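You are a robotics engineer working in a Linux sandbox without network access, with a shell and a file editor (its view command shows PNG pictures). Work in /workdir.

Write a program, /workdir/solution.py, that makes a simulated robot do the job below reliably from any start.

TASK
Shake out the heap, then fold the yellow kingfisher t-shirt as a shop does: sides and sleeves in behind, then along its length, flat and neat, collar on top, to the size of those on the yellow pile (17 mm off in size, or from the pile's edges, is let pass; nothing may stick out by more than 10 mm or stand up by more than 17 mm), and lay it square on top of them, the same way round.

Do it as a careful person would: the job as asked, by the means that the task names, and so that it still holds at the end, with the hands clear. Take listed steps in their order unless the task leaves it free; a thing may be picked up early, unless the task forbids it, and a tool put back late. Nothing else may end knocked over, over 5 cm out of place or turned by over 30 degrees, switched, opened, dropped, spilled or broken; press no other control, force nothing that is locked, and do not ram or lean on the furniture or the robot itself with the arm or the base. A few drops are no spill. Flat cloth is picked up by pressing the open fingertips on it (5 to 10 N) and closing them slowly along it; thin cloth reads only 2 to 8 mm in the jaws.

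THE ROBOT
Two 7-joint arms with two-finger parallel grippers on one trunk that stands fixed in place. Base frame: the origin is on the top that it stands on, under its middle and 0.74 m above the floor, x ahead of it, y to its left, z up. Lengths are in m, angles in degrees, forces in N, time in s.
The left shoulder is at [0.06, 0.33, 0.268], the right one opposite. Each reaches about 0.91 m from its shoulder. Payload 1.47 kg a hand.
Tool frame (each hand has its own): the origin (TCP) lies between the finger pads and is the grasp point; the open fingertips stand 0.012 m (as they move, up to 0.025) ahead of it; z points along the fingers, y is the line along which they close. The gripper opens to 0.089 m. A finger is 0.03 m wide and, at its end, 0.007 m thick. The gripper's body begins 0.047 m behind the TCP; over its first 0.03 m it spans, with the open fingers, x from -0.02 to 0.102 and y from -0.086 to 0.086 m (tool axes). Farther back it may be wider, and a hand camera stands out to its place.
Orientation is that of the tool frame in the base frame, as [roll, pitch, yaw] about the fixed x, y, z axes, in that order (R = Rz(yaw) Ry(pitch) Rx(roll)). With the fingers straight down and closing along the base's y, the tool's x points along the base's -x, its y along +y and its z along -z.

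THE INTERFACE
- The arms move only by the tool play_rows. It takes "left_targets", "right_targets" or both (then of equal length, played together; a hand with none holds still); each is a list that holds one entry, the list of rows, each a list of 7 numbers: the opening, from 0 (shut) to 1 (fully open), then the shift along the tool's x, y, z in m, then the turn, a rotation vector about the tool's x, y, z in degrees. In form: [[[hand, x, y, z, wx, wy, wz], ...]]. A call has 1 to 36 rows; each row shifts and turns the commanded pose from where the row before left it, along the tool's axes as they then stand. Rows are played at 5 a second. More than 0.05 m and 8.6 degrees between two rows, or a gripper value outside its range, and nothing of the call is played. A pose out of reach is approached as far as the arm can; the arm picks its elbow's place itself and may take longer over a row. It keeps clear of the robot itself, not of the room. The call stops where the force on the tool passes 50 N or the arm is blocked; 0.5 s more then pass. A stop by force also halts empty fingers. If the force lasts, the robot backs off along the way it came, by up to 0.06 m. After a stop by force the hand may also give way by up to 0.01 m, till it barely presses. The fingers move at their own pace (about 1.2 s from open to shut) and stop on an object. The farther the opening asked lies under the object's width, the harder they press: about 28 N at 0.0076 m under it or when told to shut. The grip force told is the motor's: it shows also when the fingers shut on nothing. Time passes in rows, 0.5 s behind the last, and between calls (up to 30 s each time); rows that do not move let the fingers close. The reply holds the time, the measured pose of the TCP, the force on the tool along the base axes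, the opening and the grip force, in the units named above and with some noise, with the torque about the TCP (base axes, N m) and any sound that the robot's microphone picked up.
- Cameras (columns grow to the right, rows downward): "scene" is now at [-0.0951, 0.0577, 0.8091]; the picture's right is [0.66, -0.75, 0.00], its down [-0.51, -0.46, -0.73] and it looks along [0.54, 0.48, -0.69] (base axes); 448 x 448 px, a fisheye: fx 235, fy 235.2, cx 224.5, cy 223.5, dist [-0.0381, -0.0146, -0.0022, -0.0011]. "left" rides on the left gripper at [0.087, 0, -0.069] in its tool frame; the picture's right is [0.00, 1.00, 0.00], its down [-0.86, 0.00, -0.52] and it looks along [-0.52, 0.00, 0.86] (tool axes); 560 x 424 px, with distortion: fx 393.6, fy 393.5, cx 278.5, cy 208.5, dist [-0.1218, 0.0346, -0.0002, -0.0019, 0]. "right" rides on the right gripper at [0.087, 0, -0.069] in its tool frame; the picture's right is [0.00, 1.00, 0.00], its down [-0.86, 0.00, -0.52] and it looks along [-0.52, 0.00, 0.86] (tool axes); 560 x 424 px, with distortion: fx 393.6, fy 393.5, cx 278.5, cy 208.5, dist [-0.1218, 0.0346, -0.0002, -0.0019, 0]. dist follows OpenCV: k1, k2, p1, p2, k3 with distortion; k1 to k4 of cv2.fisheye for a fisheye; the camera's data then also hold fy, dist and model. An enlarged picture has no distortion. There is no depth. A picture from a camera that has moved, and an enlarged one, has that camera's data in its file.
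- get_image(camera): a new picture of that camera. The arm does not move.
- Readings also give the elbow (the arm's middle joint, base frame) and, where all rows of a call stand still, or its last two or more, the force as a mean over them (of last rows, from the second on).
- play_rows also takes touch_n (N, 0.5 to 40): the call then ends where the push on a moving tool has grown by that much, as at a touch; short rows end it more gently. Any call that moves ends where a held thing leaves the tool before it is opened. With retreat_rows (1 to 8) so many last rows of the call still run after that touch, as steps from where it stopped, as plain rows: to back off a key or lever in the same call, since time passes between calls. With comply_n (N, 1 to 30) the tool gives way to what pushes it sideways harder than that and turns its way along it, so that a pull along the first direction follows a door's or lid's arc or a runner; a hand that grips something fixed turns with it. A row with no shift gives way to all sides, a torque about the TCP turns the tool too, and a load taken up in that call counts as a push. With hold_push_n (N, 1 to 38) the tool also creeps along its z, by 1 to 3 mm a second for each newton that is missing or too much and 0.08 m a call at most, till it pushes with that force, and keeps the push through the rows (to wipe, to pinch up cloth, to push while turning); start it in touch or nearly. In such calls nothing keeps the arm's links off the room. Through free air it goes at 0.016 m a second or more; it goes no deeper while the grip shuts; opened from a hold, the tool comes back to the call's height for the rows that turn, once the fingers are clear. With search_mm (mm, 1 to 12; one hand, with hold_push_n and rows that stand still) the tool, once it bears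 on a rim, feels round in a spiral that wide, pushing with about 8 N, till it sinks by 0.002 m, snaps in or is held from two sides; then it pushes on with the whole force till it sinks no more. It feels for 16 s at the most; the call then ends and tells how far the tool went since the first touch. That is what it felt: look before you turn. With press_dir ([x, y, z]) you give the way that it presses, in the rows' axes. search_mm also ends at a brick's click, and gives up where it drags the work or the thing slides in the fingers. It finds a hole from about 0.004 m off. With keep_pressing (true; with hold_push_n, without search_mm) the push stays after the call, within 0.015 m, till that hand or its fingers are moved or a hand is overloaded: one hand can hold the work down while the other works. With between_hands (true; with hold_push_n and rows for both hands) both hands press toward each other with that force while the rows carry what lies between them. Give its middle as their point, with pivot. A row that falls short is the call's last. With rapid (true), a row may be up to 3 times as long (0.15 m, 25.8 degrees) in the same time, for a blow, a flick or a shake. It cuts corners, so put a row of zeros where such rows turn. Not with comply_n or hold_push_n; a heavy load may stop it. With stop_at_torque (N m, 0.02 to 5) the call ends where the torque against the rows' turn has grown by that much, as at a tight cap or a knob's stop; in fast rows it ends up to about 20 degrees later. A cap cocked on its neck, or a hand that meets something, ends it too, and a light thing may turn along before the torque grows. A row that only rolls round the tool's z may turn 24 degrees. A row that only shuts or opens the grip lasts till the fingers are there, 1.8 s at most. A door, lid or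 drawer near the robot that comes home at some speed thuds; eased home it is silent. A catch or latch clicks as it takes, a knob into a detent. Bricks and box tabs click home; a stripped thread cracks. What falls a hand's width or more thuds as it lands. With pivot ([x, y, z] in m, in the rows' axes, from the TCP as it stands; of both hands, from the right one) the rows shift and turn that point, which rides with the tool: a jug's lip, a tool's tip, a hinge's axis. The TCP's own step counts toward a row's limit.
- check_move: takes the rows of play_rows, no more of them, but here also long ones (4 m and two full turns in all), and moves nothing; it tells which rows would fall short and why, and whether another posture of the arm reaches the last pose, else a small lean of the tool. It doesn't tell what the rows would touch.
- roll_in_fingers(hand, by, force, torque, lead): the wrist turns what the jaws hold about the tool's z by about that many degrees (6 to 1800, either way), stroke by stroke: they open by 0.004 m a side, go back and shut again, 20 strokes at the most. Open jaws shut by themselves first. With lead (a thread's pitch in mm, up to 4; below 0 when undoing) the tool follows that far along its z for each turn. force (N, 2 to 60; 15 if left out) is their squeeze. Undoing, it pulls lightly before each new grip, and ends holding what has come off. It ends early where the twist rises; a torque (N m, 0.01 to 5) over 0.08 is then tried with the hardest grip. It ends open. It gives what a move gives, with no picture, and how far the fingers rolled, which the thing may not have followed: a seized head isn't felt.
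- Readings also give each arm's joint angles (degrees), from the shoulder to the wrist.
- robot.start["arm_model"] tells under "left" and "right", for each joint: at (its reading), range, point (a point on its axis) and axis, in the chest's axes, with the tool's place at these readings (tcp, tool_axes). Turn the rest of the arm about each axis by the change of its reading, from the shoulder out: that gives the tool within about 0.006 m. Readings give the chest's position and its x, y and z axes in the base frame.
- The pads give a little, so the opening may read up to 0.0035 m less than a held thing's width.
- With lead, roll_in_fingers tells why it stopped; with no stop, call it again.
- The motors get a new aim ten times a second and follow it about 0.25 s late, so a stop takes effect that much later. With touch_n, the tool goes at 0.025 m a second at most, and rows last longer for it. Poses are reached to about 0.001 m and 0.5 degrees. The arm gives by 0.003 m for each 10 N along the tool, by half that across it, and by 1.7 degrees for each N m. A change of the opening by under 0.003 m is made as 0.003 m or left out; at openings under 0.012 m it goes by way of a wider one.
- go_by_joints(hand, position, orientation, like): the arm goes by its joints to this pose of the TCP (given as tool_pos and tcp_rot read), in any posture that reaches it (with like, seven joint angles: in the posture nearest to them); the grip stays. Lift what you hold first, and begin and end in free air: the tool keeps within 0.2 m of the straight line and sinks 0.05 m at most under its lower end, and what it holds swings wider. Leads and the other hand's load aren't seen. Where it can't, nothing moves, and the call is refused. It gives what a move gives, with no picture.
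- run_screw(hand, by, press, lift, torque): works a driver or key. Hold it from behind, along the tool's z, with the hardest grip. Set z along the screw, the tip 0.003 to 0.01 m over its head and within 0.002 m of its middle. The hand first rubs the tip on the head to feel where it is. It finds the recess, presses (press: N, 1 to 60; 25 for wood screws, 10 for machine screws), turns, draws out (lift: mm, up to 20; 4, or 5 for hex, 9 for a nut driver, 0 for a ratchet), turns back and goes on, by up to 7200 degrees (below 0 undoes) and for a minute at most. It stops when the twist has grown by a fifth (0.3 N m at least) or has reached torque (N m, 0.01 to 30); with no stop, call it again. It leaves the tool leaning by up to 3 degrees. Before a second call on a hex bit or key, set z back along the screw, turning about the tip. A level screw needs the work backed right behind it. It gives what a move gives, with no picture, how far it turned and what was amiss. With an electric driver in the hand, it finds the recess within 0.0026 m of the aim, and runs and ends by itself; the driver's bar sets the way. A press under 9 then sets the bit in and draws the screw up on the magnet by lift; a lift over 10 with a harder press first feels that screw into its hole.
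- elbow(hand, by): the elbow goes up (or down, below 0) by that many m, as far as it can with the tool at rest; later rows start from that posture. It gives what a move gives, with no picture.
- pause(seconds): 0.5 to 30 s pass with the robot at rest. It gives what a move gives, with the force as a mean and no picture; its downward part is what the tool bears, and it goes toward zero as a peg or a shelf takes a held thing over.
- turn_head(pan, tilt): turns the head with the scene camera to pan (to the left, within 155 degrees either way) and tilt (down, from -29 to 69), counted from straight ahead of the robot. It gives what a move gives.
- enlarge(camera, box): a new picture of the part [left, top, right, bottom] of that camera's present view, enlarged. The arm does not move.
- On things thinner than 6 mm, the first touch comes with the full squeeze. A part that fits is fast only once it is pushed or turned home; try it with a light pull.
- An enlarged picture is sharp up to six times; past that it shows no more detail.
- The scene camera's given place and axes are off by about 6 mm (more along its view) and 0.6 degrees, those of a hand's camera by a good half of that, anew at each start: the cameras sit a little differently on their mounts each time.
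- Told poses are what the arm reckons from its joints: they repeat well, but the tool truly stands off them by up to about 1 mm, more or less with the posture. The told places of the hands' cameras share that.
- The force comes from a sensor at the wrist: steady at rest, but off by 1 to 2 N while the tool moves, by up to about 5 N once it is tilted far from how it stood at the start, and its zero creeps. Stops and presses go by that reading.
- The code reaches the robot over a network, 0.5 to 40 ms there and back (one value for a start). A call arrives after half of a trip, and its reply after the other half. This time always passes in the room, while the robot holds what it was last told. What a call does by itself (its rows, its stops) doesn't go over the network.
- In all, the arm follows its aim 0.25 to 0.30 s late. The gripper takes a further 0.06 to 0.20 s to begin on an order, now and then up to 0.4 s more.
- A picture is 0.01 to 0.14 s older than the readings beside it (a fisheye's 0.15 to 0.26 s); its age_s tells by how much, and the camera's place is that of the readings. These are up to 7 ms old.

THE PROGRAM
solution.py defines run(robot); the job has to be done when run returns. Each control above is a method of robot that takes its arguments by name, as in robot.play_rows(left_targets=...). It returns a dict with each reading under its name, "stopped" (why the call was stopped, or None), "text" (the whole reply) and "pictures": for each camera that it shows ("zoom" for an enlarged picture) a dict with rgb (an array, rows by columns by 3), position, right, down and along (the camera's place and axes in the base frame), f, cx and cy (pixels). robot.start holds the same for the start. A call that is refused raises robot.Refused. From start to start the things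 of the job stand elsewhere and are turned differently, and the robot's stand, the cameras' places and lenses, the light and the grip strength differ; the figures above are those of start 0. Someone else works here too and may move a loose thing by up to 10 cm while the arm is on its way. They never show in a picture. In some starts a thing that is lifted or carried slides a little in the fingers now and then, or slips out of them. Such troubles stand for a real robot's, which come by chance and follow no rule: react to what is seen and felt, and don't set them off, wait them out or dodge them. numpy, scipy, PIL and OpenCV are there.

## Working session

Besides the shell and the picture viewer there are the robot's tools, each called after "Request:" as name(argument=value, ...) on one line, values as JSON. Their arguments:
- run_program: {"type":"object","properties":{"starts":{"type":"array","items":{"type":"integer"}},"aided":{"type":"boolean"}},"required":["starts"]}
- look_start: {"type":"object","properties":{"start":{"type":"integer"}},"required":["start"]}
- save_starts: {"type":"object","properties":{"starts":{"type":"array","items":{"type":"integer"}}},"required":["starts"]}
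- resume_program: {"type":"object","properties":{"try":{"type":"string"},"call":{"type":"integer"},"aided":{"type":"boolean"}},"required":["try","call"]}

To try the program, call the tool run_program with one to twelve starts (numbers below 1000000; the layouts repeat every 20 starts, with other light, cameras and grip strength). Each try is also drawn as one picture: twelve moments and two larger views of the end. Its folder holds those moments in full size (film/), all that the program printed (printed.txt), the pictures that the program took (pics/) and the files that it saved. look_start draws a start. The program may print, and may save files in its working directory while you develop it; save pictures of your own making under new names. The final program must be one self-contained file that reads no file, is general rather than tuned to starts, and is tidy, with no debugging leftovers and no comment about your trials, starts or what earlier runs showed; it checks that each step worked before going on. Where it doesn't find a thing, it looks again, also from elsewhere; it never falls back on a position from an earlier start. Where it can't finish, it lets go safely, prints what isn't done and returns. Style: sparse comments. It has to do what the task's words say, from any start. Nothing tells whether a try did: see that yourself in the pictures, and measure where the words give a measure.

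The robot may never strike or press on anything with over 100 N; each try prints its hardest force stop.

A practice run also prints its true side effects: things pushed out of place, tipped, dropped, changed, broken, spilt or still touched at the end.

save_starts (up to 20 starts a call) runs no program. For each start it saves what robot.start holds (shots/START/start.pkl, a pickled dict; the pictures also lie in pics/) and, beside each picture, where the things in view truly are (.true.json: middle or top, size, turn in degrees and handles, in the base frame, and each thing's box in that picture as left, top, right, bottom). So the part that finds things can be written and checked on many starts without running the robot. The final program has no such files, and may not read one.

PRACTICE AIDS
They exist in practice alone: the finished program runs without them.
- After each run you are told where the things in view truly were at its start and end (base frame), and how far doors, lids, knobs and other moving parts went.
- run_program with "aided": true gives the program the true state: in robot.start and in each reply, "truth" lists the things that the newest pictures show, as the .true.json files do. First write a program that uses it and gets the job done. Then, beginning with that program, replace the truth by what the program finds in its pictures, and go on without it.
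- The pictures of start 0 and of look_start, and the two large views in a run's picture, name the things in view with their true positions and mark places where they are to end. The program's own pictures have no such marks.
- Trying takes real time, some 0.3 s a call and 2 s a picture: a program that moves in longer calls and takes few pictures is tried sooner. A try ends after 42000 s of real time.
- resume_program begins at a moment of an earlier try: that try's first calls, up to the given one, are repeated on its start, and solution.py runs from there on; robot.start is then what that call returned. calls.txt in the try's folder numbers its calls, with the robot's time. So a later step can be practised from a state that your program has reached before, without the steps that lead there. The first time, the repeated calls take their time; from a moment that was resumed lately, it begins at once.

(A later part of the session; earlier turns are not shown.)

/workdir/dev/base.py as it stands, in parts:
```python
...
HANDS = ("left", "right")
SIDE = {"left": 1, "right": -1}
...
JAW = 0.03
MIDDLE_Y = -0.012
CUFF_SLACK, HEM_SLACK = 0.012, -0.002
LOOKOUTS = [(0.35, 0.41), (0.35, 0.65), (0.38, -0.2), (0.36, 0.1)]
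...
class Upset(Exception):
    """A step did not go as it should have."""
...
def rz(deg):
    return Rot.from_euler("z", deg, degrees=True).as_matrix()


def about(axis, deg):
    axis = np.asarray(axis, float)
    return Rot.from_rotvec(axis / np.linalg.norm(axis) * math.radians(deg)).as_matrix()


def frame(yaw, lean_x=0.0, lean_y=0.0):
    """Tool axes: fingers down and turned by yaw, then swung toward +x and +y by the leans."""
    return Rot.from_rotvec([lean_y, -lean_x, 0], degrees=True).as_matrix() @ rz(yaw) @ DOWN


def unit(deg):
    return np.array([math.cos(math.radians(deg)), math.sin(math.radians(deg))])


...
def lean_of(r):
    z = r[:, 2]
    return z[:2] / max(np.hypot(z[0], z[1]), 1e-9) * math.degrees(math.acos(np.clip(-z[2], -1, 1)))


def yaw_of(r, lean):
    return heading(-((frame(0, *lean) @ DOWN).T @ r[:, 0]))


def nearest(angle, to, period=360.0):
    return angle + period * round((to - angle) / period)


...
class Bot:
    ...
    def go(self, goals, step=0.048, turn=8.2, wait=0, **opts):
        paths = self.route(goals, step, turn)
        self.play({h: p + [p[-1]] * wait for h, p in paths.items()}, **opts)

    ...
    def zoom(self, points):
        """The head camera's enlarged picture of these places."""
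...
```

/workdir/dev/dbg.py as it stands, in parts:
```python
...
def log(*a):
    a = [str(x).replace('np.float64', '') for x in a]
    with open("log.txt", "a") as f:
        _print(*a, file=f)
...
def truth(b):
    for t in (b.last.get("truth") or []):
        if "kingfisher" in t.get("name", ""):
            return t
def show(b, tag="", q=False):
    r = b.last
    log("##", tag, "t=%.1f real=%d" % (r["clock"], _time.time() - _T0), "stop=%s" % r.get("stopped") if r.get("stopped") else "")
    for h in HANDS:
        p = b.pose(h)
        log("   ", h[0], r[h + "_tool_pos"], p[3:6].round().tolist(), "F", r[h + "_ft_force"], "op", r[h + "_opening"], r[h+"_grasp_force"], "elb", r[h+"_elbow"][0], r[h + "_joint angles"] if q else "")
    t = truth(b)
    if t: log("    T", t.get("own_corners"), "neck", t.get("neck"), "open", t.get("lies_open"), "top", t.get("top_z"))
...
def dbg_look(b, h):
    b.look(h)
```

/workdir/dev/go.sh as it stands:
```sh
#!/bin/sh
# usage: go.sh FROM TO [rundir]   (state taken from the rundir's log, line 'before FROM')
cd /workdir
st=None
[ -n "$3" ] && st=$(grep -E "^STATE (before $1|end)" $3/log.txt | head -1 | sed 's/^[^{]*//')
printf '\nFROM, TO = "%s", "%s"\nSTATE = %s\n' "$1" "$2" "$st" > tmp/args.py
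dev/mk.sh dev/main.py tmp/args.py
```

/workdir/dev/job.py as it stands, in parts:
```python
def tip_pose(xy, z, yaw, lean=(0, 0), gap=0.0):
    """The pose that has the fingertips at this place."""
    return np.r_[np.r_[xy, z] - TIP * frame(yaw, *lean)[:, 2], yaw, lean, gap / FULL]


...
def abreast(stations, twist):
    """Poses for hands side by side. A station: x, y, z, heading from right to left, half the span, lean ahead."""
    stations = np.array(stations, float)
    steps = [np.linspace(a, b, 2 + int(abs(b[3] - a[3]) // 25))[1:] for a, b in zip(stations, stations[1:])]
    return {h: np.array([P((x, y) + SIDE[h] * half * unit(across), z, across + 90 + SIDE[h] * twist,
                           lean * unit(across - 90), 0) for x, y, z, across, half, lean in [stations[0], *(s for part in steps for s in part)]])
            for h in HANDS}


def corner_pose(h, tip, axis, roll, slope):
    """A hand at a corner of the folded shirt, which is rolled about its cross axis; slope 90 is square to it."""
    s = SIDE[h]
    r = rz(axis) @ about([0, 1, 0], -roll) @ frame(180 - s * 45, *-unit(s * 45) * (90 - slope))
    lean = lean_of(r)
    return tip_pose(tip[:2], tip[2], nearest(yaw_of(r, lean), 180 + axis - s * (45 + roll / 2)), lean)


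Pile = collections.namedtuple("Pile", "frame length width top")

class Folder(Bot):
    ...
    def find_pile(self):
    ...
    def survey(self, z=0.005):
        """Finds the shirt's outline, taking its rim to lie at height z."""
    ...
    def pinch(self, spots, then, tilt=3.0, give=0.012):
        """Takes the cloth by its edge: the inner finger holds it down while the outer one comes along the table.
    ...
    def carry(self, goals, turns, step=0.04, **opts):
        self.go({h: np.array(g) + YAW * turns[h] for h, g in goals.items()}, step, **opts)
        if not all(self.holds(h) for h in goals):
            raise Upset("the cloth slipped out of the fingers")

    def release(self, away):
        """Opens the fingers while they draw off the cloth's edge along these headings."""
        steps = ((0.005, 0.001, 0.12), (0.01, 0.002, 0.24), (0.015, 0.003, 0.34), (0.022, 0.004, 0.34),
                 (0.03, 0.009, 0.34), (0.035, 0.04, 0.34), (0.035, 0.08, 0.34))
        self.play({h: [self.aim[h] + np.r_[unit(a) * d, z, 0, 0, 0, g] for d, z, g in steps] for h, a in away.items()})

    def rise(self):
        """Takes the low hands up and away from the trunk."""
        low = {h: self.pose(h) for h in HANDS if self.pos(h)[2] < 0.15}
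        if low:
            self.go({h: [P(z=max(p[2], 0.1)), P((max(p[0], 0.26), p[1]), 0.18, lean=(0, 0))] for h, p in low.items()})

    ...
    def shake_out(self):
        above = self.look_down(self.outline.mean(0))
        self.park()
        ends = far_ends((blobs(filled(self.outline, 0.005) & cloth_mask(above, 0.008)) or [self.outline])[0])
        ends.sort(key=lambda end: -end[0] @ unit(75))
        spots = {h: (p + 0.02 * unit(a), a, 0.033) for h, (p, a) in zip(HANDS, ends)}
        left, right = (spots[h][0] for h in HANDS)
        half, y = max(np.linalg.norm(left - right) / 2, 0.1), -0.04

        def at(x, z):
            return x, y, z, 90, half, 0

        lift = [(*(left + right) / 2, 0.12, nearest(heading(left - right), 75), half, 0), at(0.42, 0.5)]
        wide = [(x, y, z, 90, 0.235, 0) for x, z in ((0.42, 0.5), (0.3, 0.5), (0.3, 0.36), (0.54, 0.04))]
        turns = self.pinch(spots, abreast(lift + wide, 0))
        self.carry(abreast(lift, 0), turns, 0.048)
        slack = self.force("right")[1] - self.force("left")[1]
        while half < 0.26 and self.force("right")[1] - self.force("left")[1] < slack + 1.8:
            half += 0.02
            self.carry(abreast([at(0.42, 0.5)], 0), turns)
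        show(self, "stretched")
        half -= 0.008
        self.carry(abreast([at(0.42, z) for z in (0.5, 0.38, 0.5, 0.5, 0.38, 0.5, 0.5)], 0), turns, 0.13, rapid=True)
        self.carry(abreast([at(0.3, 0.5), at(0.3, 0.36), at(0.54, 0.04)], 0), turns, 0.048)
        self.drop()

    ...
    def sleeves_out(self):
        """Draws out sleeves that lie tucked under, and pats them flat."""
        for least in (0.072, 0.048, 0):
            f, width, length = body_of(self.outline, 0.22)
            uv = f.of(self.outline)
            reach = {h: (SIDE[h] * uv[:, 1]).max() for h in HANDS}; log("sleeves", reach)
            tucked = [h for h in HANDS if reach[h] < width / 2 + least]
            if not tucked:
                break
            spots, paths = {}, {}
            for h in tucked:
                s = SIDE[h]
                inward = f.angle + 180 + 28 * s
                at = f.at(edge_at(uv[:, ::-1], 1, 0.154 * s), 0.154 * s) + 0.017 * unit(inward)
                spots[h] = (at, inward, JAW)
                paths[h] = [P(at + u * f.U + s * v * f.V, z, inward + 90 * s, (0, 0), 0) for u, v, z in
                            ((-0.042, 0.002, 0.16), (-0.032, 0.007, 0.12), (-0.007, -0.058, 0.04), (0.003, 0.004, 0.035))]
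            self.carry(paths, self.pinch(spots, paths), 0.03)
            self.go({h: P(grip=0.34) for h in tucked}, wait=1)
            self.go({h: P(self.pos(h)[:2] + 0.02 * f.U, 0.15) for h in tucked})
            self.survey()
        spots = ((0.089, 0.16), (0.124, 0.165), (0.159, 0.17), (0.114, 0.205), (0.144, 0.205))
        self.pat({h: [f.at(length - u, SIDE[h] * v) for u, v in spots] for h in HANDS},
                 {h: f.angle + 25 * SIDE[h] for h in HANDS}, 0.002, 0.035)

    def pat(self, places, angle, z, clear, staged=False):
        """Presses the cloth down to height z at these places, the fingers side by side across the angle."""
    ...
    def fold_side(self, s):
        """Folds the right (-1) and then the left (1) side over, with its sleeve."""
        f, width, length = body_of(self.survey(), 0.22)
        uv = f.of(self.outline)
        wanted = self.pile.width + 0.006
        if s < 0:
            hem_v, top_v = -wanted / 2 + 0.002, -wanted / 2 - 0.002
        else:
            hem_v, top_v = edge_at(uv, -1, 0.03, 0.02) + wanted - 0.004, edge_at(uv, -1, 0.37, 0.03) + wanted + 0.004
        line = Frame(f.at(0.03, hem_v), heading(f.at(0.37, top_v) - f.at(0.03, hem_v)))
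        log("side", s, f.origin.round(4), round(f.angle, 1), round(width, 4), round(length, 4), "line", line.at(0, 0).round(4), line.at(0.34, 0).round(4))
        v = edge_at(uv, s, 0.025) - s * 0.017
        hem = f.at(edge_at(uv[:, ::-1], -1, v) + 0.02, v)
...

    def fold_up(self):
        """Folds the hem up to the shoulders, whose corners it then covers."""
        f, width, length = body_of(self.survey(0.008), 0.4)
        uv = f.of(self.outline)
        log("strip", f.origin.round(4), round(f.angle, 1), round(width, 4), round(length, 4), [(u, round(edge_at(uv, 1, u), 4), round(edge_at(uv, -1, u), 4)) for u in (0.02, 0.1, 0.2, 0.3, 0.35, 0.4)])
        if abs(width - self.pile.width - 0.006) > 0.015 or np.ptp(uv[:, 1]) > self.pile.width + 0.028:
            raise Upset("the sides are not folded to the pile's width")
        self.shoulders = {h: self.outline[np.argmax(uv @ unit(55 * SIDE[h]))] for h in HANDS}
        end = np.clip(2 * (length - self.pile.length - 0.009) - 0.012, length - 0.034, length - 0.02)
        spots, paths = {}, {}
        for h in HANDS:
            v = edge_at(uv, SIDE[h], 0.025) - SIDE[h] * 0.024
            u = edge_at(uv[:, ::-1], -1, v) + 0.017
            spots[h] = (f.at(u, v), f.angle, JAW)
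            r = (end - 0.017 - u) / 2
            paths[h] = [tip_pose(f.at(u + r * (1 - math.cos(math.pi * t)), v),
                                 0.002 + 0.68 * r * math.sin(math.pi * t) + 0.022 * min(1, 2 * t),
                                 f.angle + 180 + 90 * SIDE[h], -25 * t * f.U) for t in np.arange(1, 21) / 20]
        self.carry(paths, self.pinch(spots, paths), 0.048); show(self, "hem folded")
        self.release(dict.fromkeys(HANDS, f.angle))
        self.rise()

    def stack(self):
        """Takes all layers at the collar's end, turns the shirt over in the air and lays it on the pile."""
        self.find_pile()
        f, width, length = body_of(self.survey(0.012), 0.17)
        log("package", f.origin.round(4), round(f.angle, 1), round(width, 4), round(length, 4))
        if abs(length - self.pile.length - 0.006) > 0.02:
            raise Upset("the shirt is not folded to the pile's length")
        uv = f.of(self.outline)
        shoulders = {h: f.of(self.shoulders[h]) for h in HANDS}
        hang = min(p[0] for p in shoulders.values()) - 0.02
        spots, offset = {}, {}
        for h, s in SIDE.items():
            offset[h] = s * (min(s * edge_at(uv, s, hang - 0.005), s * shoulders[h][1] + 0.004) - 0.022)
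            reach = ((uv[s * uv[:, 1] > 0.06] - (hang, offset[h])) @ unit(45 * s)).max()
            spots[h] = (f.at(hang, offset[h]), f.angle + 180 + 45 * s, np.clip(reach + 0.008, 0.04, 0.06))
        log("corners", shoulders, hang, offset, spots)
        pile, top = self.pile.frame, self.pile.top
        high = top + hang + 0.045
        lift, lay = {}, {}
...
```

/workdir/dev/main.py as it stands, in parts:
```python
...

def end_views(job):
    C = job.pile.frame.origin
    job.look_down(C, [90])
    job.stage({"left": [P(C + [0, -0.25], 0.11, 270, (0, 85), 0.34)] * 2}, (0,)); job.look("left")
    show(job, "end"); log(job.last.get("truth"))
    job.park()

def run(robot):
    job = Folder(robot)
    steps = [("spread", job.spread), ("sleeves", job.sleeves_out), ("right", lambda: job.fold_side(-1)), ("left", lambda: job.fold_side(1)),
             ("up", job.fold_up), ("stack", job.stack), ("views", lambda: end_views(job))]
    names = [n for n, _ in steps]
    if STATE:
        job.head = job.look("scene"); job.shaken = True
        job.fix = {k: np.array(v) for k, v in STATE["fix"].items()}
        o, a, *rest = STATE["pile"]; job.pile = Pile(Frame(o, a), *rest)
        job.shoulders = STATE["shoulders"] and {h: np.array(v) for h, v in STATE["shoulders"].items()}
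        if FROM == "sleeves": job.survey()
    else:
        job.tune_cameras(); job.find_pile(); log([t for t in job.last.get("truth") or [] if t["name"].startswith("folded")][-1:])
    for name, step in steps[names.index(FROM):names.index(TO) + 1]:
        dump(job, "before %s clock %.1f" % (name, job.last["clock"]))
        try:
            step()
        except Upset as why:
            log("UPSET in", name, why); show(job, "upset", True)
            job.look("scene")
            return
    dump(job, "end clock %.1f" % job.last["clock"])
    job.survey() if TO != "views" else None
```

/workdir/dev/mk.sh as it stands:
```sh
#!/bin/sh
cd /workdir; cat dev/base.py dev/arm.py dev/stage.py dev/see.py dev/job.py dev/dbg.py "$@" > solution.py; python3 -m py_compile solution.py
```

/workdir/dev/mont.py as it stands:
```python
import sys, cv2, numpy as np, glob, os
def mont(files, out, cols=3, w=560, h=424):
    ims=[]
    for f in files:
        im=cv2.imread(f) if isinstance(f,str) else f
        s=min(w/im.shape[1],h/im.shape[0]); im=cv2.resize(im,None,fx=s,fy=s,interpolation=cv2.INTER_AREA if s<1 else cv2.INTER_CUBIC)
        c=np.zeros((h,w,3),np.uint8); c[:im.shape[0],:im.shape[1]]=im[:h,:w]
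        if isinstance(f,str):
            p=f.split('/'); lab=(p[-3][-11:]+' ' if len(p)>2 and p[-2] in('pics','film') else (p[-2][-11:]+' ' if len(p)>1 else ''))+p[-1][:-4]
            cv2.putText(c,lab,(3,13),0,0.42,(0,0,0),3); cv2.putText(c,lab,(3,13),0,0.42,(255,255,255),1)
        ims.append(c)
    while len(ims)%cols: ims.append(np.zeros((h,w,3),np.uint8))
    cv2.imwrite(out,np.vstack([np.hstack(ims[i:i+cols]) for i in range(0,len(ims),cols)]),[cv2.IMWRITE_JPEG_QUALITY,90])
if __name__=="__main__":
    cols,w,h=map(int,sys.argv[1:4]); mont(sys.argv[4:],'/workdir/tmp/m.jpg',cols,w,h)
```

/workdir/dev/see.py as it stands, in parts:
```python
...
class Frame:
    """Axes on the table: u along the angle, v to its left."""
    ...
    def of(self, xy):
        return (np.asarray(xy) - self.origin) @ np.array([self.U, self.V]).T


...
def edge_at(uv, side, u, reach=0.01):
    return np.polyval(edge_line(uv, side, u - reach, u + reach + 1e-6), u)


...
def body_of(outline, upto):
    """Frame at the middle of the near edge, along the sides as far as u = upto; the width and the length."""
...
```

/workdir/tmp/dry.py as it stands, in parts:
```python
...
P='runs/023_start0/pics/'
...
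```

View /workdir/tmp/m.jpg

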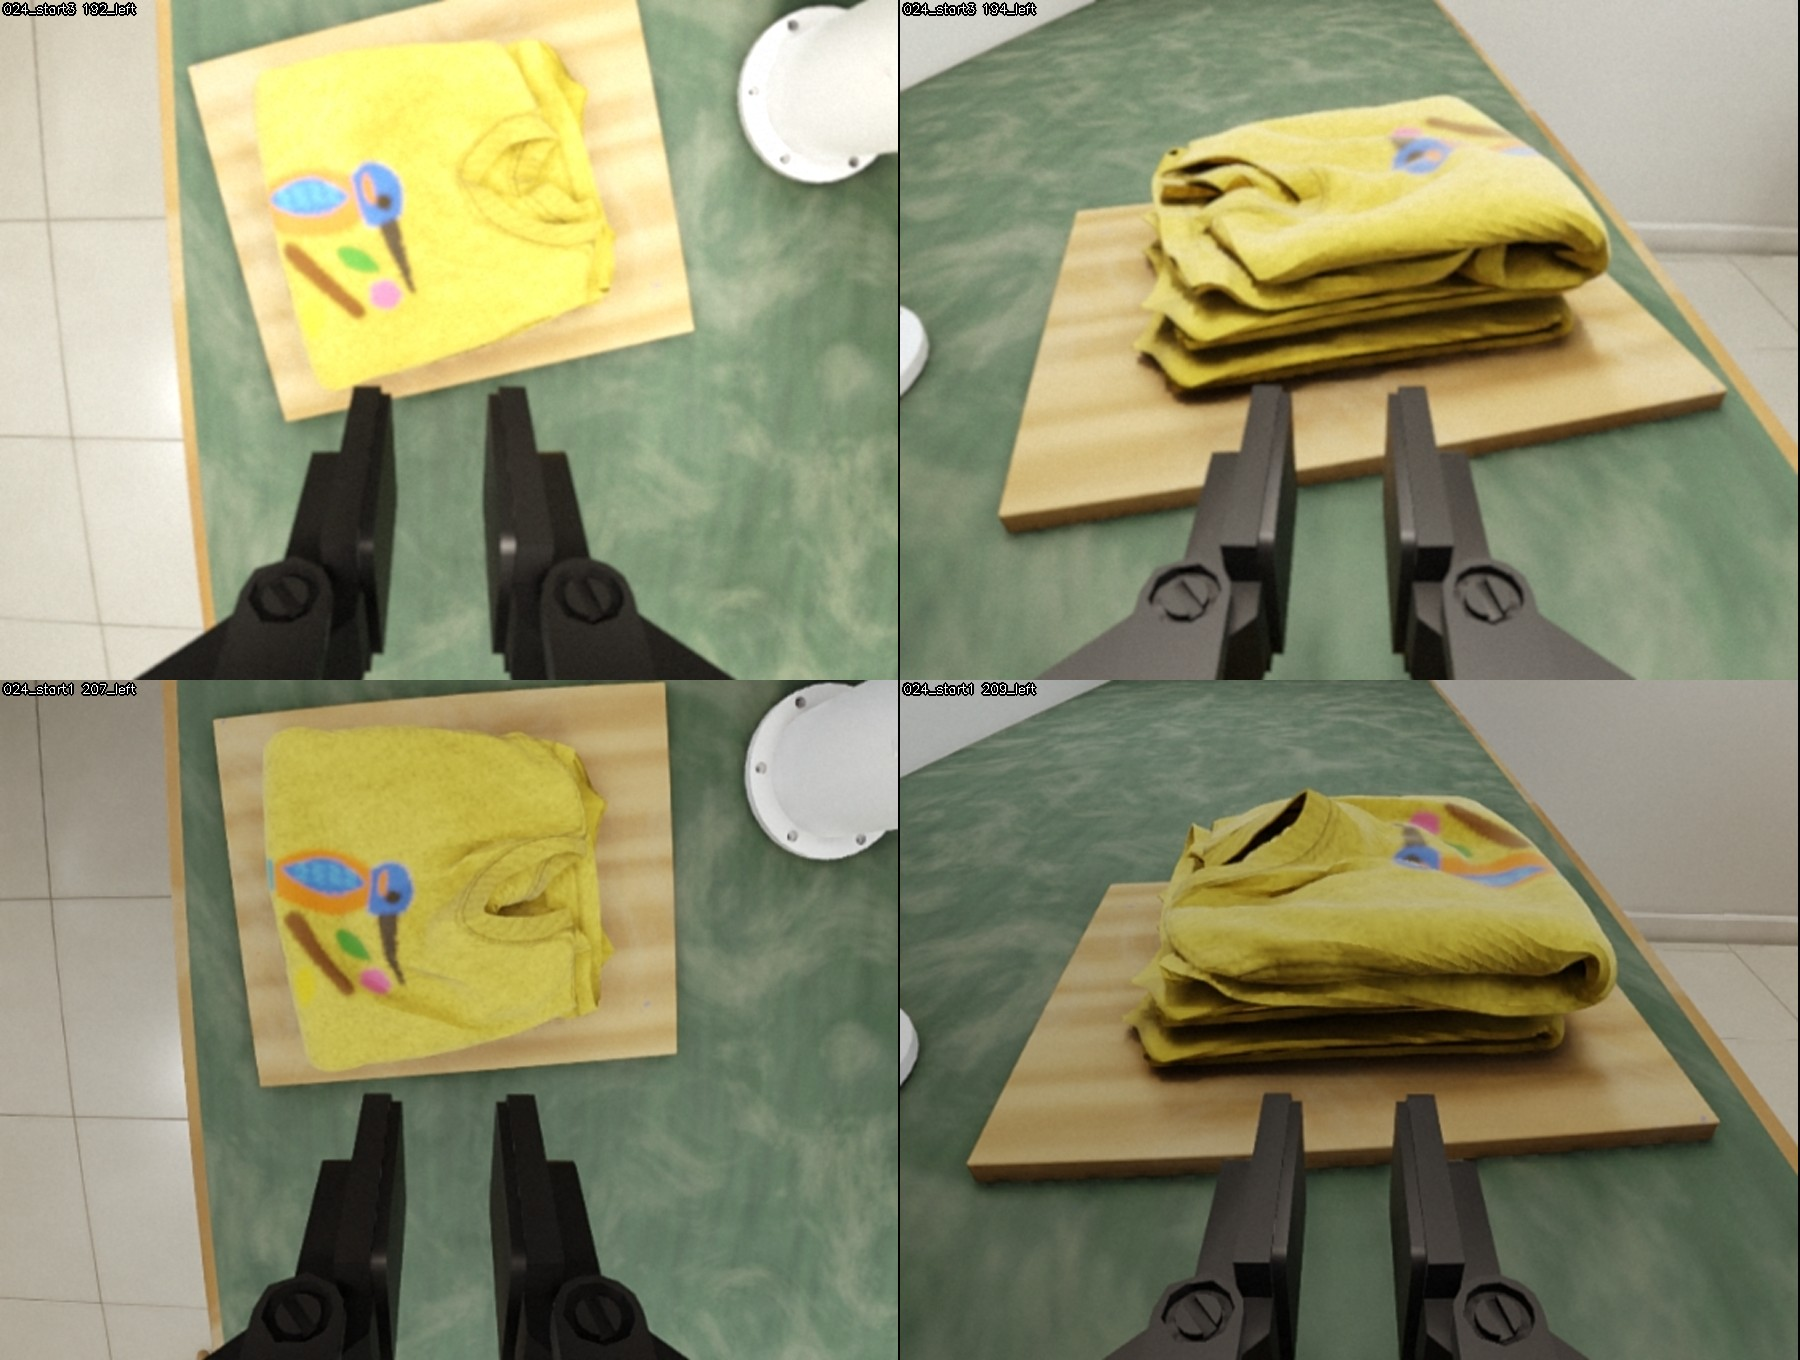

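```bash
cd /workdir && cp dev/job.py tmp/job_024.py && python3 - <<'EOF'
import re
p='dev/job.py'; s=open(p).read()
def rep(a,b,n=1):
    global s
    assert s.count(a)>=1,(a,s.count(a))
    s=s.replace(a,b)
# corner pose
a=s.index('def corner_pose'); b=s.index('Pile = collections')
s=s[:a]+'''def shoulder_pose(h, tip, axis, roll, slope):
    """A hand at a shoulder of the folded shirt, which is rolled about its cross axis; slope 90 is square to it."""
    s = SIDE[h]
    r = rz(axis) @ about([0, 1, 0], -roll) @ frame(180 + s * (SHOULDER_SLOPE - 90), *-unit(s * SHOULDER_SLOPE) * (90 - slope))
    lean = lean_of(r)
    yaw = nearest(yaw_of(r, lean), 180 + axis + s * (SHOULDER_SLOPE * (1 - roll / 90) - 90))
    return tip_pose(tip[:2], tip[2], yaw, lean)


'''+s[b:]
# cuff lay
rep('''        wide = [(x, y, z, 90, 0.235, 0) for x, z in ((0.42, 0.5), (0.3, 0.5), (0.3, 0.36), (0.54, 0.04))]
        turns = self.pinch(spots, abreast(lift + wide, 0))''','''        down = ((0.26, 0.5, -20), (0.24, 0.31, -25), (0.36, 0.22, -10), (0.46, 0.1, 0), (0.47, 0.04, 0))
        turns = self.pinch(spots, abreast(lift + [(x, y, z, 90, 0.235, lean) for x, z, lean in ((0.42, 0.5, 0), *down)], 0))''')
rep('''        def at(x, z):
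            return x, y, z, 90, half, 0
''','''        def at(x, z, lean=0):
            return x, y, z, 90, half, lean
''')
rep('half += 0.02\n','half += 0.015\n')
rep('half -= 0.008','half -= 0.012')
rep('abreast([at(0.3, 0.5), at(0.3, 0.36), at(0.54, 0.04)], 0)','abreast([at(*station) for station in down], 0)')
# splay
a=s.index('        for least in (0.072'); b=s.index('            spots, paths = {}, {}\n            for h in tucked')
s=s[:a]+'''        for least in (0.06, 0.048, 0):
            f, width, length = body_of(self.outline, 0.22)
            uv = f.of(self.outline)
            reach = {h: (SIDE[h] * uv[:, 1]).max() for h in HANDS}; log("sleeves", reach)
            if min(reach.values()) > width / 2 + least:
                break
'''+s[b:]
rep('for h in tucked','for h in HANDS')
rep('wanted = self.pile.width + 0.006','wanted = self.pile.width + 0.004')
a=s.index('    def fold_up(self)')
s=s[:a]+'''    def fold_up(self):
        """Folds the hem up to the shoulders and creases the fold."""
        f, width, length = body_of(self.survey(0.003), 0.4)
        uv = f.of(self.outline)
        log("strip", f.origin.round(4), round(f.angle, 1), round(width, 4), round(length, 4), [(u, round(edge_at(uv, 1, u), 4), round(edge_at(uv, -1, u), 4)) for u in (0.02, 0.1, 0.2, 0.3, 0.35, 0.4)])
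        if abs(width - self.pile.width - 0.008) > 0.015 or np.ptp(uv[:, 1]) > self.pile.width + 0.028:
            raise Upset("the sides are not folded to the pile's width")
        end = np.clip(2 * (length - self.pile.length - 0.006) - 0.009, length - 0.022, length - 0.012)
        spots, paths = {}, {}
        for h in HANDS:
            v = edge_at(uv, SIDE[h], 0.025) - SIDE[h] * 0.024
            u = edge_at(uv[:, ::-1], -1, v) + 0.017
            spots[h] = (f.at(u, v), f.angle, JAW)
            r = (end - 0.017 - u) / 2
            paths[h] = [tip_pose(f.at(u + r * (1 - math.cos(math.pi * t)), v),
                                 0.002 + 0.68 * r * math.sin(math.pi * t) + 0.022 * min(1, 2 * t),
                                 f.angle + 180 + 90 * SIDE[h], -25 * t * f.U) for t in np.arange(1, 21) / 20]
        self.carry(paths, self.pinch(spots, paths), 0.048); show(self, "hem folded")
        self.release(dict.fromkeys(HANDS, f.angle))
        self.rise()
        self.survey(0.003); log("before crease", [np.round(x.origin if i == 0 else x, 4) for i, x in enumerate(body_of(self.outline, 0.17))])
        self.pat({"right": [f.at(end / 2 + 0.018, v) for v in (0.016, -0.016, 0.048, -0.048, 0.078, -0.078)]},
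                 {"right": f.angle}, 0.006, 0.045)

    def stack(self):
        """Takes all layers beside the collar, turns the shirt over in the air and lays it on the pile."""
        self.find_pile()
        f, width, length = body_of(self.survey(0.003), 0.17)
        log("package", f.origin.round(4), round(f.angle, 1), round(width, 4), round(length, 4))
        if abs(length - self.pile.length - 0.006) > 0.02:
            raise Upset("the shirt is not folded to the pile's length")
        hang, half = length - 0.037, 0.065
        spots = {h: (f.at(hang, s * half), f.angle + 180 + SHOULDER_SLOPE * s, 0.038) for h, s in SIDE.items()}
        pile, top = self.pile.frame, self.pile.top + 0.008
        high = top + hang + 0.035
        lift, lay = {}, {}
        for h, s in SIDE.items():
            slope = 0 if h == "left" else 20
            lift[h] = [shoulder_pose(h, (*f.at(hang - back, s * (half + 0.002 * t)), z), f.angle, roll, 80 + t * (slope - 80))
                       for back, z, roll, t in ((0, 0.03, 10, 0.25), (0.02, 0.09, 30, 0.55), (0.06, 0.16, 60, 0.85), (0.09, high, 85, 1))]
            lift[h].append(shoulder_pose(h, (*pile.at(length / 2, s * (half + 0.002)), high), pile.angle, 95, slope))
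            lay[h] = []
            for t in np.arange(13) / 12:
                back, up = np.abs(unit(90 - 90 * t)) ** 1.2
                tip = (*pile.at(length / 2 - hang * back, s * (half + 0.002)), top + 0.008 + (hang - 0.012) * up)
                lay[h].append(shoulder_pose(h, tip, pile.angle, 100 + 78 * t, slope - (80 + slope) * t**1.5))
        turns = self.pinch(spots, {h: lift[h] + lay[h][::3] for h in HANDS}, 10, 0.003)
        for h in HANDS: dbg_look(self, h)
        self.carry({h: lift[h][:-1] for h in HANDS}, turns, 0.03); show(self, "lifted")
        self.zoom([(0.45, y, z) for y in (-0.2, 0.2) for z in (0, 0.35)])
        self.carry({h: lift[h][-1:] for h in HANDS}, turns, 0.03, wait=2)
        self.carry(lay, turns, 0.03); show(self, "laid", True)
        for h in HANDS: dbg_look(self, h)
        self.release({h: pile.angle + 180 - SHOULDER_SLOPE * s for h, s in SIDE.items()}); show(self, "released")
        self.go({"left": P(pile.at(0, 0.1), 0.25, lean=(0, 0)), "right": P((0.4, 0.05), 0.25, lean=(0, 0))})
        end_views(self)

    def smooth(self):
        pile, top = self.pile.frame, self.pile.top + 0.008
        places = [(0.098, v) for v in (0.016, -0.016, 0.048, -0.048, 0.078, -0.078)]
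        self.pat({"left": [pile.at(*p) for p in places]}, {"left": pile.angle}, top + 0.006, top + 0.05)
'''
open(p,'w').write(s)
p='dev/base.py'; s=open(p).read()
rep('CUFF_SLACK, HEM_SLACK = 0.012, -0.002','CUFF_SLACK, HEM_SLACK = 0.008, -0.002\nSHOULDER_SLOPE = 30')
open(p,'w').write(s)
p='dev/main.py'; s=open(p).read()
rep('("stack", job.stack), ','("stack", job.stack), ("smooth", job.smooth), ')
rep('''    show(job, "end"); log(job.last.get("truth"))''','''    show(job, "end"); report(job)''')
rep('''def end_views''','''def report(job):
    ts = job.last.get("truth") or []
    t = truth(job); p = [x for x in ts if x["name"].startswith("folded")]
    if t and p:
        p = max(p, key=lambda x: x["centre"][2]); f = Frame(p["centre"][:2], p["yaw"] - 90)
        log("REPORT pile", p["centre"], p["yaw"], "corners", (f.of(np.array(t["corners"])[:, :2]) * 1000).round().tolist(),
            "neck", (f.of(t["neck"][:2]) * 1000).round(), "own", (f.of(np.array(t["own_corners"])[:, :2]) * 1000).round().tolist(), "top", t["top_z"], "centre", (f.of(t["centre"][:2]) * 1000).round(), t["centre"][2])

def end_views''')
open(p,'w').write(s)
EOF
dev/go.sh up views runs/024_start3 && cat tmp/dry.py dev/mock.py && python3 tmp/dry.py 2>&1 | tail -20
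```

```text
import sys; sys.path.insert(0,'/workdir/dev')
from mock import *
m=fake.sol(); m.show=lambda b,t='',q=0: print('##',t,round(b.last['clock'],1)); m.dbg_look=lambda b,h:0
r=Mock(); j=m.Folder(r); j.fix=pickle.load(open('tmp/fix.pkl','rb'))[0]
P='runs/023_start0/pics/'
r.scene=P+'006_zoom.png'; j.head=j.look('scene')
r.hand=[P+'028_left.png',P+'025_left.png']; j.find_pile()
j.pile=j.pile._replace(top=0.054,width=0.178,length=0.217); j.find_pile=lambda:0
r.hand=[P+'020_left.png']; j.survey(); print(j.lies_flat()); j.shake_out()
z=lambda d:sorted(glob.glob('runs/%s/pics/*zoom.png'%d))
r.scene=z('004_start0')[-1]; j.survey(); print(j.lies_flat()); print(j.lay_by_hem(*m.find_hem(j.outline),75))
r.scene=z('017_start0')[1]; j.survey(); print(j.lies_flat()); j.sleeves_out()
r.scene=z('018_start0')[0]; j.fold_side(-1)
r.scene=z('018_start0')[1]; j.fold_side(1)
r.scene=z('019_start0')[0]; j.fold_up()
r.scene=z('019_start0')[1]; j.stack()
import sys,glob,json,pickle,cv2,numpy as np; sys.path.insert(0,'/workdir/dev')
import fake
from scipy.spatial.transform import Rotation as Rot
def pic(path):
    d=json.load(open(path[:-4]+'.json')); d['rgb']=cv2.imread(path)[:,:,::-1].copy(); return d
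class Mock:
    class Refused(Exception): pass
    def __init__(s):
        s.start=pickle.load(open('/workdir/shots/0/start.pkl','rb')); s.r={k:v for k,v in s.start.items() if k!='pictures'}; s.scene=None; s.hand=None; s.rows=0; s.t=0
    def reply(s): return dict(s.r,stopped=None,text='',pictures={},clock=s.t)
    def turn_head(s,**k): return s.reply()
    def go_by_joints(s,hand,position,orientation,like):
        s.r[hand+'_tool_pos']=list(position); s.r[hand+'_tcp_rot']=list(orientation); s.r[hand+'_joint angles']=list(like); return s.reply()
    def play_rows(s,rapid=False,**k):
        ns=set()
        for h in ('left','right'):
            if h+'_targets' not in k: continue
            rows=k[h+'_targets'][0]; assert 1<=len(rows)<=36; ns.add(len(rows))
            p=np.array(s.r[h+'_tool_pos'],float); R=Rot.from_euler('xyz',s.r[h+'_tcp_rot'],degrees=True)
            for r in rows:
                assert np.linalg.norm(r[1:4])<=0.05*(3 if rapid else 1) and np.linalg.norm(r[4:])<=8.6*(3 if rapid else 1) and 0<=r[0]<=1,r
                p=p+R.apply(r[1:4]); R=R*Rot.from_rotvec(r[4:],degrees=True); assert p[2]>0.012,p
            s.r[h+'_tool_pos']=p.tolist(); s.r[h+'_tcp_rot']=R.as_euler('xyz',degrees=True).tolist(); s.r[h+'_opening']=max(0.003,r[0]*0.0887)
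        assert len(ns)==1; s.t+=0.2*ns.pop()+0.5
        return s.reply()
    def get_image(s,camera):
        return dict(s.reply(),pictures={camera:pic(s.scene if camera=='scene' else s.hand.pop(0) if len(s.hand)>1 else s.hand[0])})
    def enlarge(s,camera,box): return dict(s.reply(),pictures={'zoom':pic(s.scene)})
strip [ 0.1301 -0.018 ] 0.9 0.1769 0.4366 [(0.02, np.float64(0.0925), np.float64(-0.0924)), (0.1, np.float64(0.0913), np.float64(-0.0921)), (0.2, np.float64(0.089), np.float64(-0.0864)), (0.3, np.float64(0.0854), np.float64(-0.0826)), (0.35, np.float64(0.0827), np.float64(-0.0849)), (0.4, np.float64(0.0775), np.float64(-0.0862))]
stage room 0.010 {'left': ([35.0, -25.0, 25.0, 153.0, 13.0, 51.0, 140.0], np.float64(0.0)), 'right': ([32.0, -33.0, 25.0, 158.0, 17.0, 54.0, 132.0], np.float64(0.0))}
## pressed 115.2
## shut 117.7
## hem folded 122.2
## survey 125.6
before crease [array([ 0.1302, -0.0193]), np.float64(0.1845), np.float64(0.437)]
stage room 0.059 {'right': ([48.0, 1.0, 0.0, 129.0, -0.0, 50.0, 47.0], np.float64(0.0))}
## patted 135.3
## survey 135.3
package [ 0.3478 -0.0157] -2.9 0.1832 0.2199
stage room 0.017 {'left': ([29.0, 23.0, 0.0, 100.0, -0.0, 57.0, 147.0], np.float64(180.0)), 'right': ([25.0, 17.0, 0.0, 108.0, -0.0, 55.0, -32.0], np.float64(0.0))}
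## pressed 137.7
## shut 140.2
## lifted 143.3
## laid 150.3
## released 152.2
stage room 0.095 {'left': ([-34.0, -20.0, 0.0, 113.0, 17.0, 98.0, -124.0], np.float64(0.0))}
stage room 0.045 {'left': ([78.0, 49.0, -25.0, 100.0, -27.0, 107.0, 148.0], np.float64(0.0))}
## end 154.1
```

Request:
resume_program(try="runs/024_start3", call=121, aided=true)

```text
start 3: the program ran to its end; ended at 333 s after 65 calls; force stops 0; side effects: none; picture: runs/025_start3/film.png
truly, at the start (base frame, m): yellow kingfisher t-shirt middle [0.281, 0.093, 0.032], its own corners (two of the hem, then the upper outer ends) [[0.285, 0.014, 0.001], [0.276, 0.086, 0.001], [0.379, 0.142, 0.001], [0.204, 0.038, 0.001]], the middle of its top edge [0.303, 0.177, 0.005], 21% lying open; folded yellow t-shirt middle [0.34, 0.417, 0.043], turned 104.0 degrees; folded yellow t-shirt middle [0.33, 0.405, 0.022], turned 102.0 degrees; shirt ware board middle [0.336, 0.411, 0.006], turned 103.0 degrees
truly, at the end (base frame, m): yellow kingfisher t-shirt middle [0.424, 0.433, 0.046], its own corners (two of the hem, then the upper outer ends) [[0.262, 0.358, 0.08], [0.238, 0.417, 0.072], [0.538, 0.405, 0.029], [0.506, 0.437, 0.041]], the middle of its top edge [0.519, 0.526, 0.001], 37% lying open; folded yellow t-shirt middle [0.34, 0.417, 0.043], turned 104.0 degrees; folded yellow t-shirt middle [0.33, 0.405, 0.022], turned 102.0 degrees; shirt ware board middle [0.336, 0.411, 0.006], turned 103.0 degrees
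```

```bash
cd /workdir && grep -v "^STATE" runs/025_start3/log.txt | cut -c1-260; P=runs/025_start3/pics; ls $P | grep png | tr '\n' ' '
```

```text
## survey t=212.3 real=618 
    l [0.4009, 0.4692, 0.3002] [180.0, 0.0, 0.0] F [0.2, -0.2, 0.1] op 0.0136 0.0 elb 0.005 
    r [0.4005, -0.4698, 0.2997] [180.0, 0.0, -0.0] F [0.1, 0.5, -0.1] op 0.0303 0.1 elb 0.0051 
    T [[0.121, -0.032, 0.011], [0.111, 0.017, 0.018], [0.445, -0.053, 0.017], [0.424, 0.001, 0.005]] neck [0.534, -0.015, 0.002] open 0.56 top 0.027
strip [ 0.1059 -0.0038] -2.2 0.193 0.4463 [(0.02, (0.0912), (-0.0919)), (0.1, (0.0948), (-0.0936)), (0.2, (0.0957), (-0.0999)), (0.3, (0.0994), (-0.0983)), (0.35, (0.1005), (-0.0997)), (0.4, (0.1001), (-0.1008))]
stage room 0.013 {'left': ([34.0, -28.0, 25.0, 155.0, 15.0, 52.0, 135.0], (0.0)), 'right': ([33.0, -30.0, 25.0, 156.0, 15.0, 52.0, 138.0], (0.0))}
## pressed t=223.9 real=631 
    l [0.1085, 0.0626, 0.0272] [268.0, 3.0, -0.0] F [0.8, 2.5, 11.1] op 0.0299 1.2 elb 0.0018 
    r [0.1077, -0.071, 0.0272] [88.0, 3.0, -0.0] F [1.0, -2.1, 10.3] op 0.0313 1.4 elb -0.0041 
    T [[0.121, -0.031, 0.009], [0.111, 0.018, 0.019], [0.445, -0.053, 0.017], [0.424, 0.001, 0.005]] neck [0.534, -0.015, 0.002] open 0.56 top 0.027
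## shut t=226.5 real=659 
    l [0.1234, 0.0613, 0.0283] [268.0, 3.0, -0.0] F [-1.6, 0.4, 7.2] op 0.0031 25.5 elb 0.0072 
    r [0.1223, -0.0701, 0.0281] [88.0, 3.0, -0.0] F [-2.8, -0.4, 9.7] op 0.0037 17.3 elb 0.0001 
    T [[0.124, -0.031, 0.012], [0.12, 0.014, 0.021], [0.445, -0.053, 0.017], [0.424, 0.001, 0.005]] neck [0.534, -0.015, 0.002] open 0.55 top 0.027
## hem folded t=231.8 real=718 
    l [0.5317, 0.0472, 0.0468] [268.0, -25.0, 1.0] F [0.0, 0.1, 0.2] op 0.0031 26.0 elb 0.291 
    r [0.5272, -0.0874, 0.0461] [88.0, -25.0, 1.0] F [-0.1, 0.1, 0.2] op 0.0037 17.6 elb 0.281 
    T [[0.525, -0.049, 0.027], [0.535, 0.003, 0.02], [0.446, -0.053, 0.014], [0.425, 0.0, 0.005]] neck [0.534, -0.015, 0.002] open 0.28 top 0.035
## survey t=243.1 real=739 
    l [0.4, 0.4707, 0.3] [180.0, 0.0, 0.0] F [0.2, 0.2, 0.3] op 0.0299 0.1 elb 0.0038 
    r [0.4005, -0.4703, 0.2996] [180.0, 0.0, -0.0] F [0.0, 0.2, 0.6] op 0.0303 0.0 elb 0.0039 
    T [[0.533, -0.051, 0.005], [0.54, 0.003, 0.004], [0.446, -0.053, 0.014], [0.425, 0.0, 0.005]] neck [0.534, -0.015, 0.002] open 0.29 top 0.035
before crease [array([ 0.3358, -0.0151]), (0.2006), (0.216)]
stage room 0.052 {'right': ([50.0, -1.0, 0.0, 131.0, 0.0, 49.0, 52.0], (0.0))}
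## patted t=255.6 real=787 
    l [0.4005, 0.47, 0.3001] [180.0, -0.0, 0.0] F [0.0, 0.2, 0.4] op 0.0299 0.0 elb 0.0051 
    r [0.3346, -0.0907, 0.1561] [177.0, 0.0, 0.0] F [0.4, 0.7, 0.5] op 0.0136 0.1 elb 0.0421 
    T [[0.529, -0.054, 0.006], [0.539, 0.002, 0.004], [0.444, -0.053, 0.015], [0.425, 0.001, 0.005]] neck [0.534, -0.016, 0.002] open 0.29 top 0.032
stage room 0.084 {'left': ([-40.0, -21.0, 0.0, 114.0, 15.0, 100.0, -129.0], (0.0))}
stage room 0.073 {'left': ([-22.0, -33.0, 0.0, 124.0, 19.0, 97.0, -111.0], (0.0))}
height 0.046 0.8547644419537256
pile [0.3397 0.4165] 14.1 [0.2215 0.1808 0.046 ]
## survey t=264.6 real=796 
    l [0.4003, 0.4706, 0.3003] [180.0, 0.0, -0.0] F [0.1, 0.0, 0.1] op 0.0299 0.2 elb 0.005 
    r [0.4003, -0.4703, 0.2996] [180.0, 0.0, -0.0] F [-0.1, 0.2, 0.2] op 0.0136 0.2 elb 0.0041 
    T [[0.529, -0.054, 0.006], [0.539, 0.002, 0.004], [0.444, -0.053, 0.015], [0.425, 0.001, 0.005]] neck [0.534, -0.016, 0.002] open 0.29 top 0.032
package [ 0.3269 -0.0118] -2.4 0.1982 0.2239
stage room 0.000 {'left': ([8.0, 21.0, 25.0, 105.0, -11.0, 56.0, 155.0], (180.0)), 'right': ([-36.0, 40.0, 75.0, 108.0, -43.0, 66.0, -2.0], (0.0))}
## pressed t=274.0 real=809 
    l [0.5368, 0.0556, 0.0281] [298.0, -9.0, -5.0] F [-0.7, 0.9, 3.5] op 0.0381 0.2 elb 0.27 
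    r [0.5318, -0.0983, 0.0281] [238.0, -8.0, 5.0] F [-0.8, -0.1, 3.3] op 0.0377 0.4 elb 0.3018 
    T [[0.529, -0.054, 0.006], [0.539, 0.001, 0.003], [0.444, -0.053, 0.015], [0.425, 0.001, 0.005]] neck [0.534, -0.016, 0.002] open 0.29 top 0.03
## shut t=276.6 real=846 
    l [0.5238, 0.0471, 0.0294] [298.0, -9.0, -5.0] F [2.0, 1.9, 10.8] op 0.0048 16.2 elb 0.2622 
    r [0.5191, -0.0875, 0.0291] [238.0, -8.0, 5.0] F [2.6, -2.4, 12.3] op 0.0051 4.3 elb 0.2991 
    T [[0.531, -0.052, 0.006], [0.541, 0.001, 0.005], [0.447, -0.053, 0.015], [0.427, 0.001, 0.005]] neck [0.536, -0.016, 0.003] open 0.27 top 0.031
## lifted t=279.8 real=886 
    l [0.427, 0.0628, 0.2971] [269.0, -6.0, -30.0] F [0.3, 0.0, -0.5] op 0.0041 26.5 elb 0.0379 
    r [0.415, -0.0964, 0.2972] [261.0, 17.0, 28.0] F [0.2, 0.4, -1.3] op 0.0044 2.7 elb 0.1122 
    T [[0.46, -0.06, 0.278], [0.442, 0.004, 0.284], [0.451, -0.031, 0.155], [0.411, 0.007, 0.157]] neck [0.449, 0.04, 0.233] open 0.13 top 0.294
## laid t=287.5 real=976 
    l [0.2491, 0.4645, 0.0875] [254.0, 8.0, -3.0] F [-0.2, -1.5, 3.9] op 0.0041 25.9 elb -0.035 [-48.6, -41.4, 11.5, 177.2, 22.9, 41.6, 17.6]
    r [0.2805, 0.3292, 0.0869] [314.0, 5.0, 6.0] F [-0.1, 0.7, 1.3] op 0.0031 25.5 elb 0.228 [43.4, 59.4, 49.8, 69.4, -50.6, 64.4, -39.0]
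    T [[0.281, 0.348, 0.091], [0.254, 0.439, 0.077], [0.538, 0.405, 0.029], [0.506, 0.437, 0.041]] neck [0.519, 0.526, 0.001] open 0.36 top 0.094
## released t=290.3 real=997 
    l [0.2147, 0.4733, 0.1661] [254.0, 8.0, -3.0] F [0.0, 0.0, 0.4] op 0.0299 0.0 elb -0.0571 
    r [0.2559, 0.3054, 0.1661] [314.0, 5.0, 7.0] F [-0.2, 0.2, 0.0] op 0.0303 0.1 elb 0.2238 
    T [[0.261, 0.358, 0.08], [0.238, 0.418, 0.073], [0.538, 0.405, 0.029], [0.506, 0.437, 0.041]] neck [0.519, 0.526, 0.001] open 0.38 top 0.094
stage room 0.084 {'left': ([-40.0, -21.0, 0.0, 114.0, 15.0, 100.0, -129.0], (0.0))}
stage room 0.039 {'left': ([80.0, 44.0, -25.0, 109.0, -26.0, 104.0, 152.0], (0.0))}
## end t=304.6 real=1009 
    l [0.34, 0.1664, 0.1101] [270.0, 0.0, 85.0] F [0.1, -0.1, 0.4] op 0.0299 0.0 elb 0.1231 
    r [0.4, -0.4699, 0.2996] [180.0, -0.0, 0.0] F [0.1, 0.7, -0.1] op 0.0303 0.0 elb 0.0051 
    T [[0.261, 0.358, 0.08], [0.238, 0.418, 0.073], [0.538, 0.405, 0.029], [0.506, 0.437, 0.041]] neck [0.519, 0.526, 0.001] open 0.38 top 0.094
REPORT pile [0.34, 0.417, 0.043] 104.0 corners [[189.0, -60.0], [233.0, 79.0], [-99.0, 79.0], [-94.0, -85.0]] neck [200.  62.] own [[-91.0, -38.0], [-99.0, 26.0], [189.0, -60.0], [166.0, -21.0]] top 0.094 centre [85. -5.] 0.047
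stage room 0.065 {'left': ([-19.0, -13.0, 0.0, 135.0, -0.0, 58.0, -5.0], (0.0))}
## patted t=319.6 real=1058 
    l [0.4541, 0.3645, 0.2095] [194.0, 0.0, -0.0] F [0.4, 0.6, 0.2] op 0.0139 0.1 elb 0.0449 
    r [0.4001, -0.4698, 0.2996] [180.0, -0.0, 0.0] F [0.0, 0.3, 0.1] op 0.0303 0.1 elb 0.0059 
    T [[0.262, 0.358, 0.08], [0.238, 0.417, 0.072], [0.538, 0.405, 0.029], [0.506, 0.437, 0.041]] neck [0.519, 0.526, 0.001] open 0.37 top 0.093
stage room 0.084 {'left': ([-40.0, -21.0, 0.0, 114.0, 15.0, 100.0, -129.0], (0.0))}
stage room 0.039 {'left': ([80.0, 44.0, -25.0, 109.0, -26.0, 104.0, 152.0], (0.0))}
## end t=329.2 real=1066 
    l [0.3397, 0.1668, 0.1099] [270.0, 0.0, 85.0] F [0.3, 0.2, 0.4] op 0.0139 0.1 elb 0.1262 
    r [0.4001, -0.4698, 0.2996] [180.0, -0.0, 0.0] F [0.1, 0.0, 0.0] op 0.0303 0.0 elb 0.0059 
    T [[0.262, 0.358, 0.08], [0.238, 0.417, 0.072], [0.538, 0.405, 0.029], [0.506, 0.437, 0.041]] neck [0.519, 0.526, 0.001] open 0.37 top 0.093
REPORT pile [0.34, 0.417, 0.043] 104.0 corners [[189.0, -60.0], [233.0, 79.0], [-98.0, 79.0], [-94.0, -85.0]] neck [200.  62.] own [[-90.0, -38.0], [-99.0, 25.0], [189.0, -60.0], [166.0, -21.0]] top 0.093 centre [85. -5.] 0.046
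150_scene.png 153_scene.png 154_zoom.png 158_zoom.png 161_left.png 162_right.png 170_scene.png 171_zoom.png 179_left.png 181_left.png 183_scene.png 184_zoom.png 188_zoom.png 190_left.png 191_right.png 193_left.png 194_right.png 197_zoom.png 200_left.png 201_right.png 207_left.png 209_left.png 217_left.png 219_left.png 
```

View /workdir/runs/025_start3/film.png

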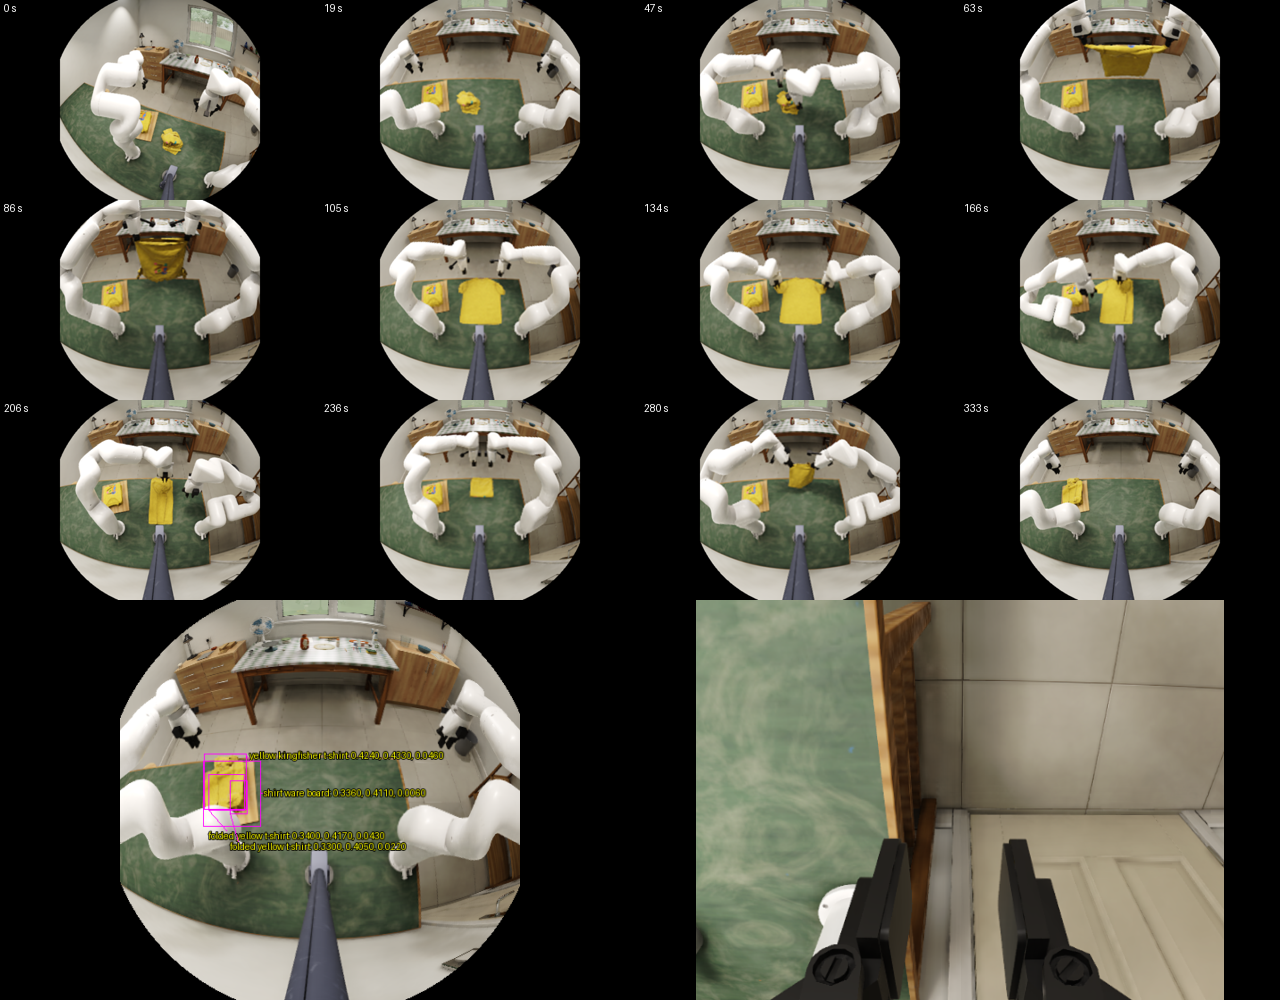

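```bash
cd /workdir && P=runs/025_start3/pics; python3 dev/mont.py 3 620 470 $P/171_zoom.png $P/184_zoom.png $P/197_zoom.png $P/190_left.png $P/193_left.png $P/200_left.png $P/191_right.png $P/194_right.png $P/207_left.png
```

```text
(no output)
```

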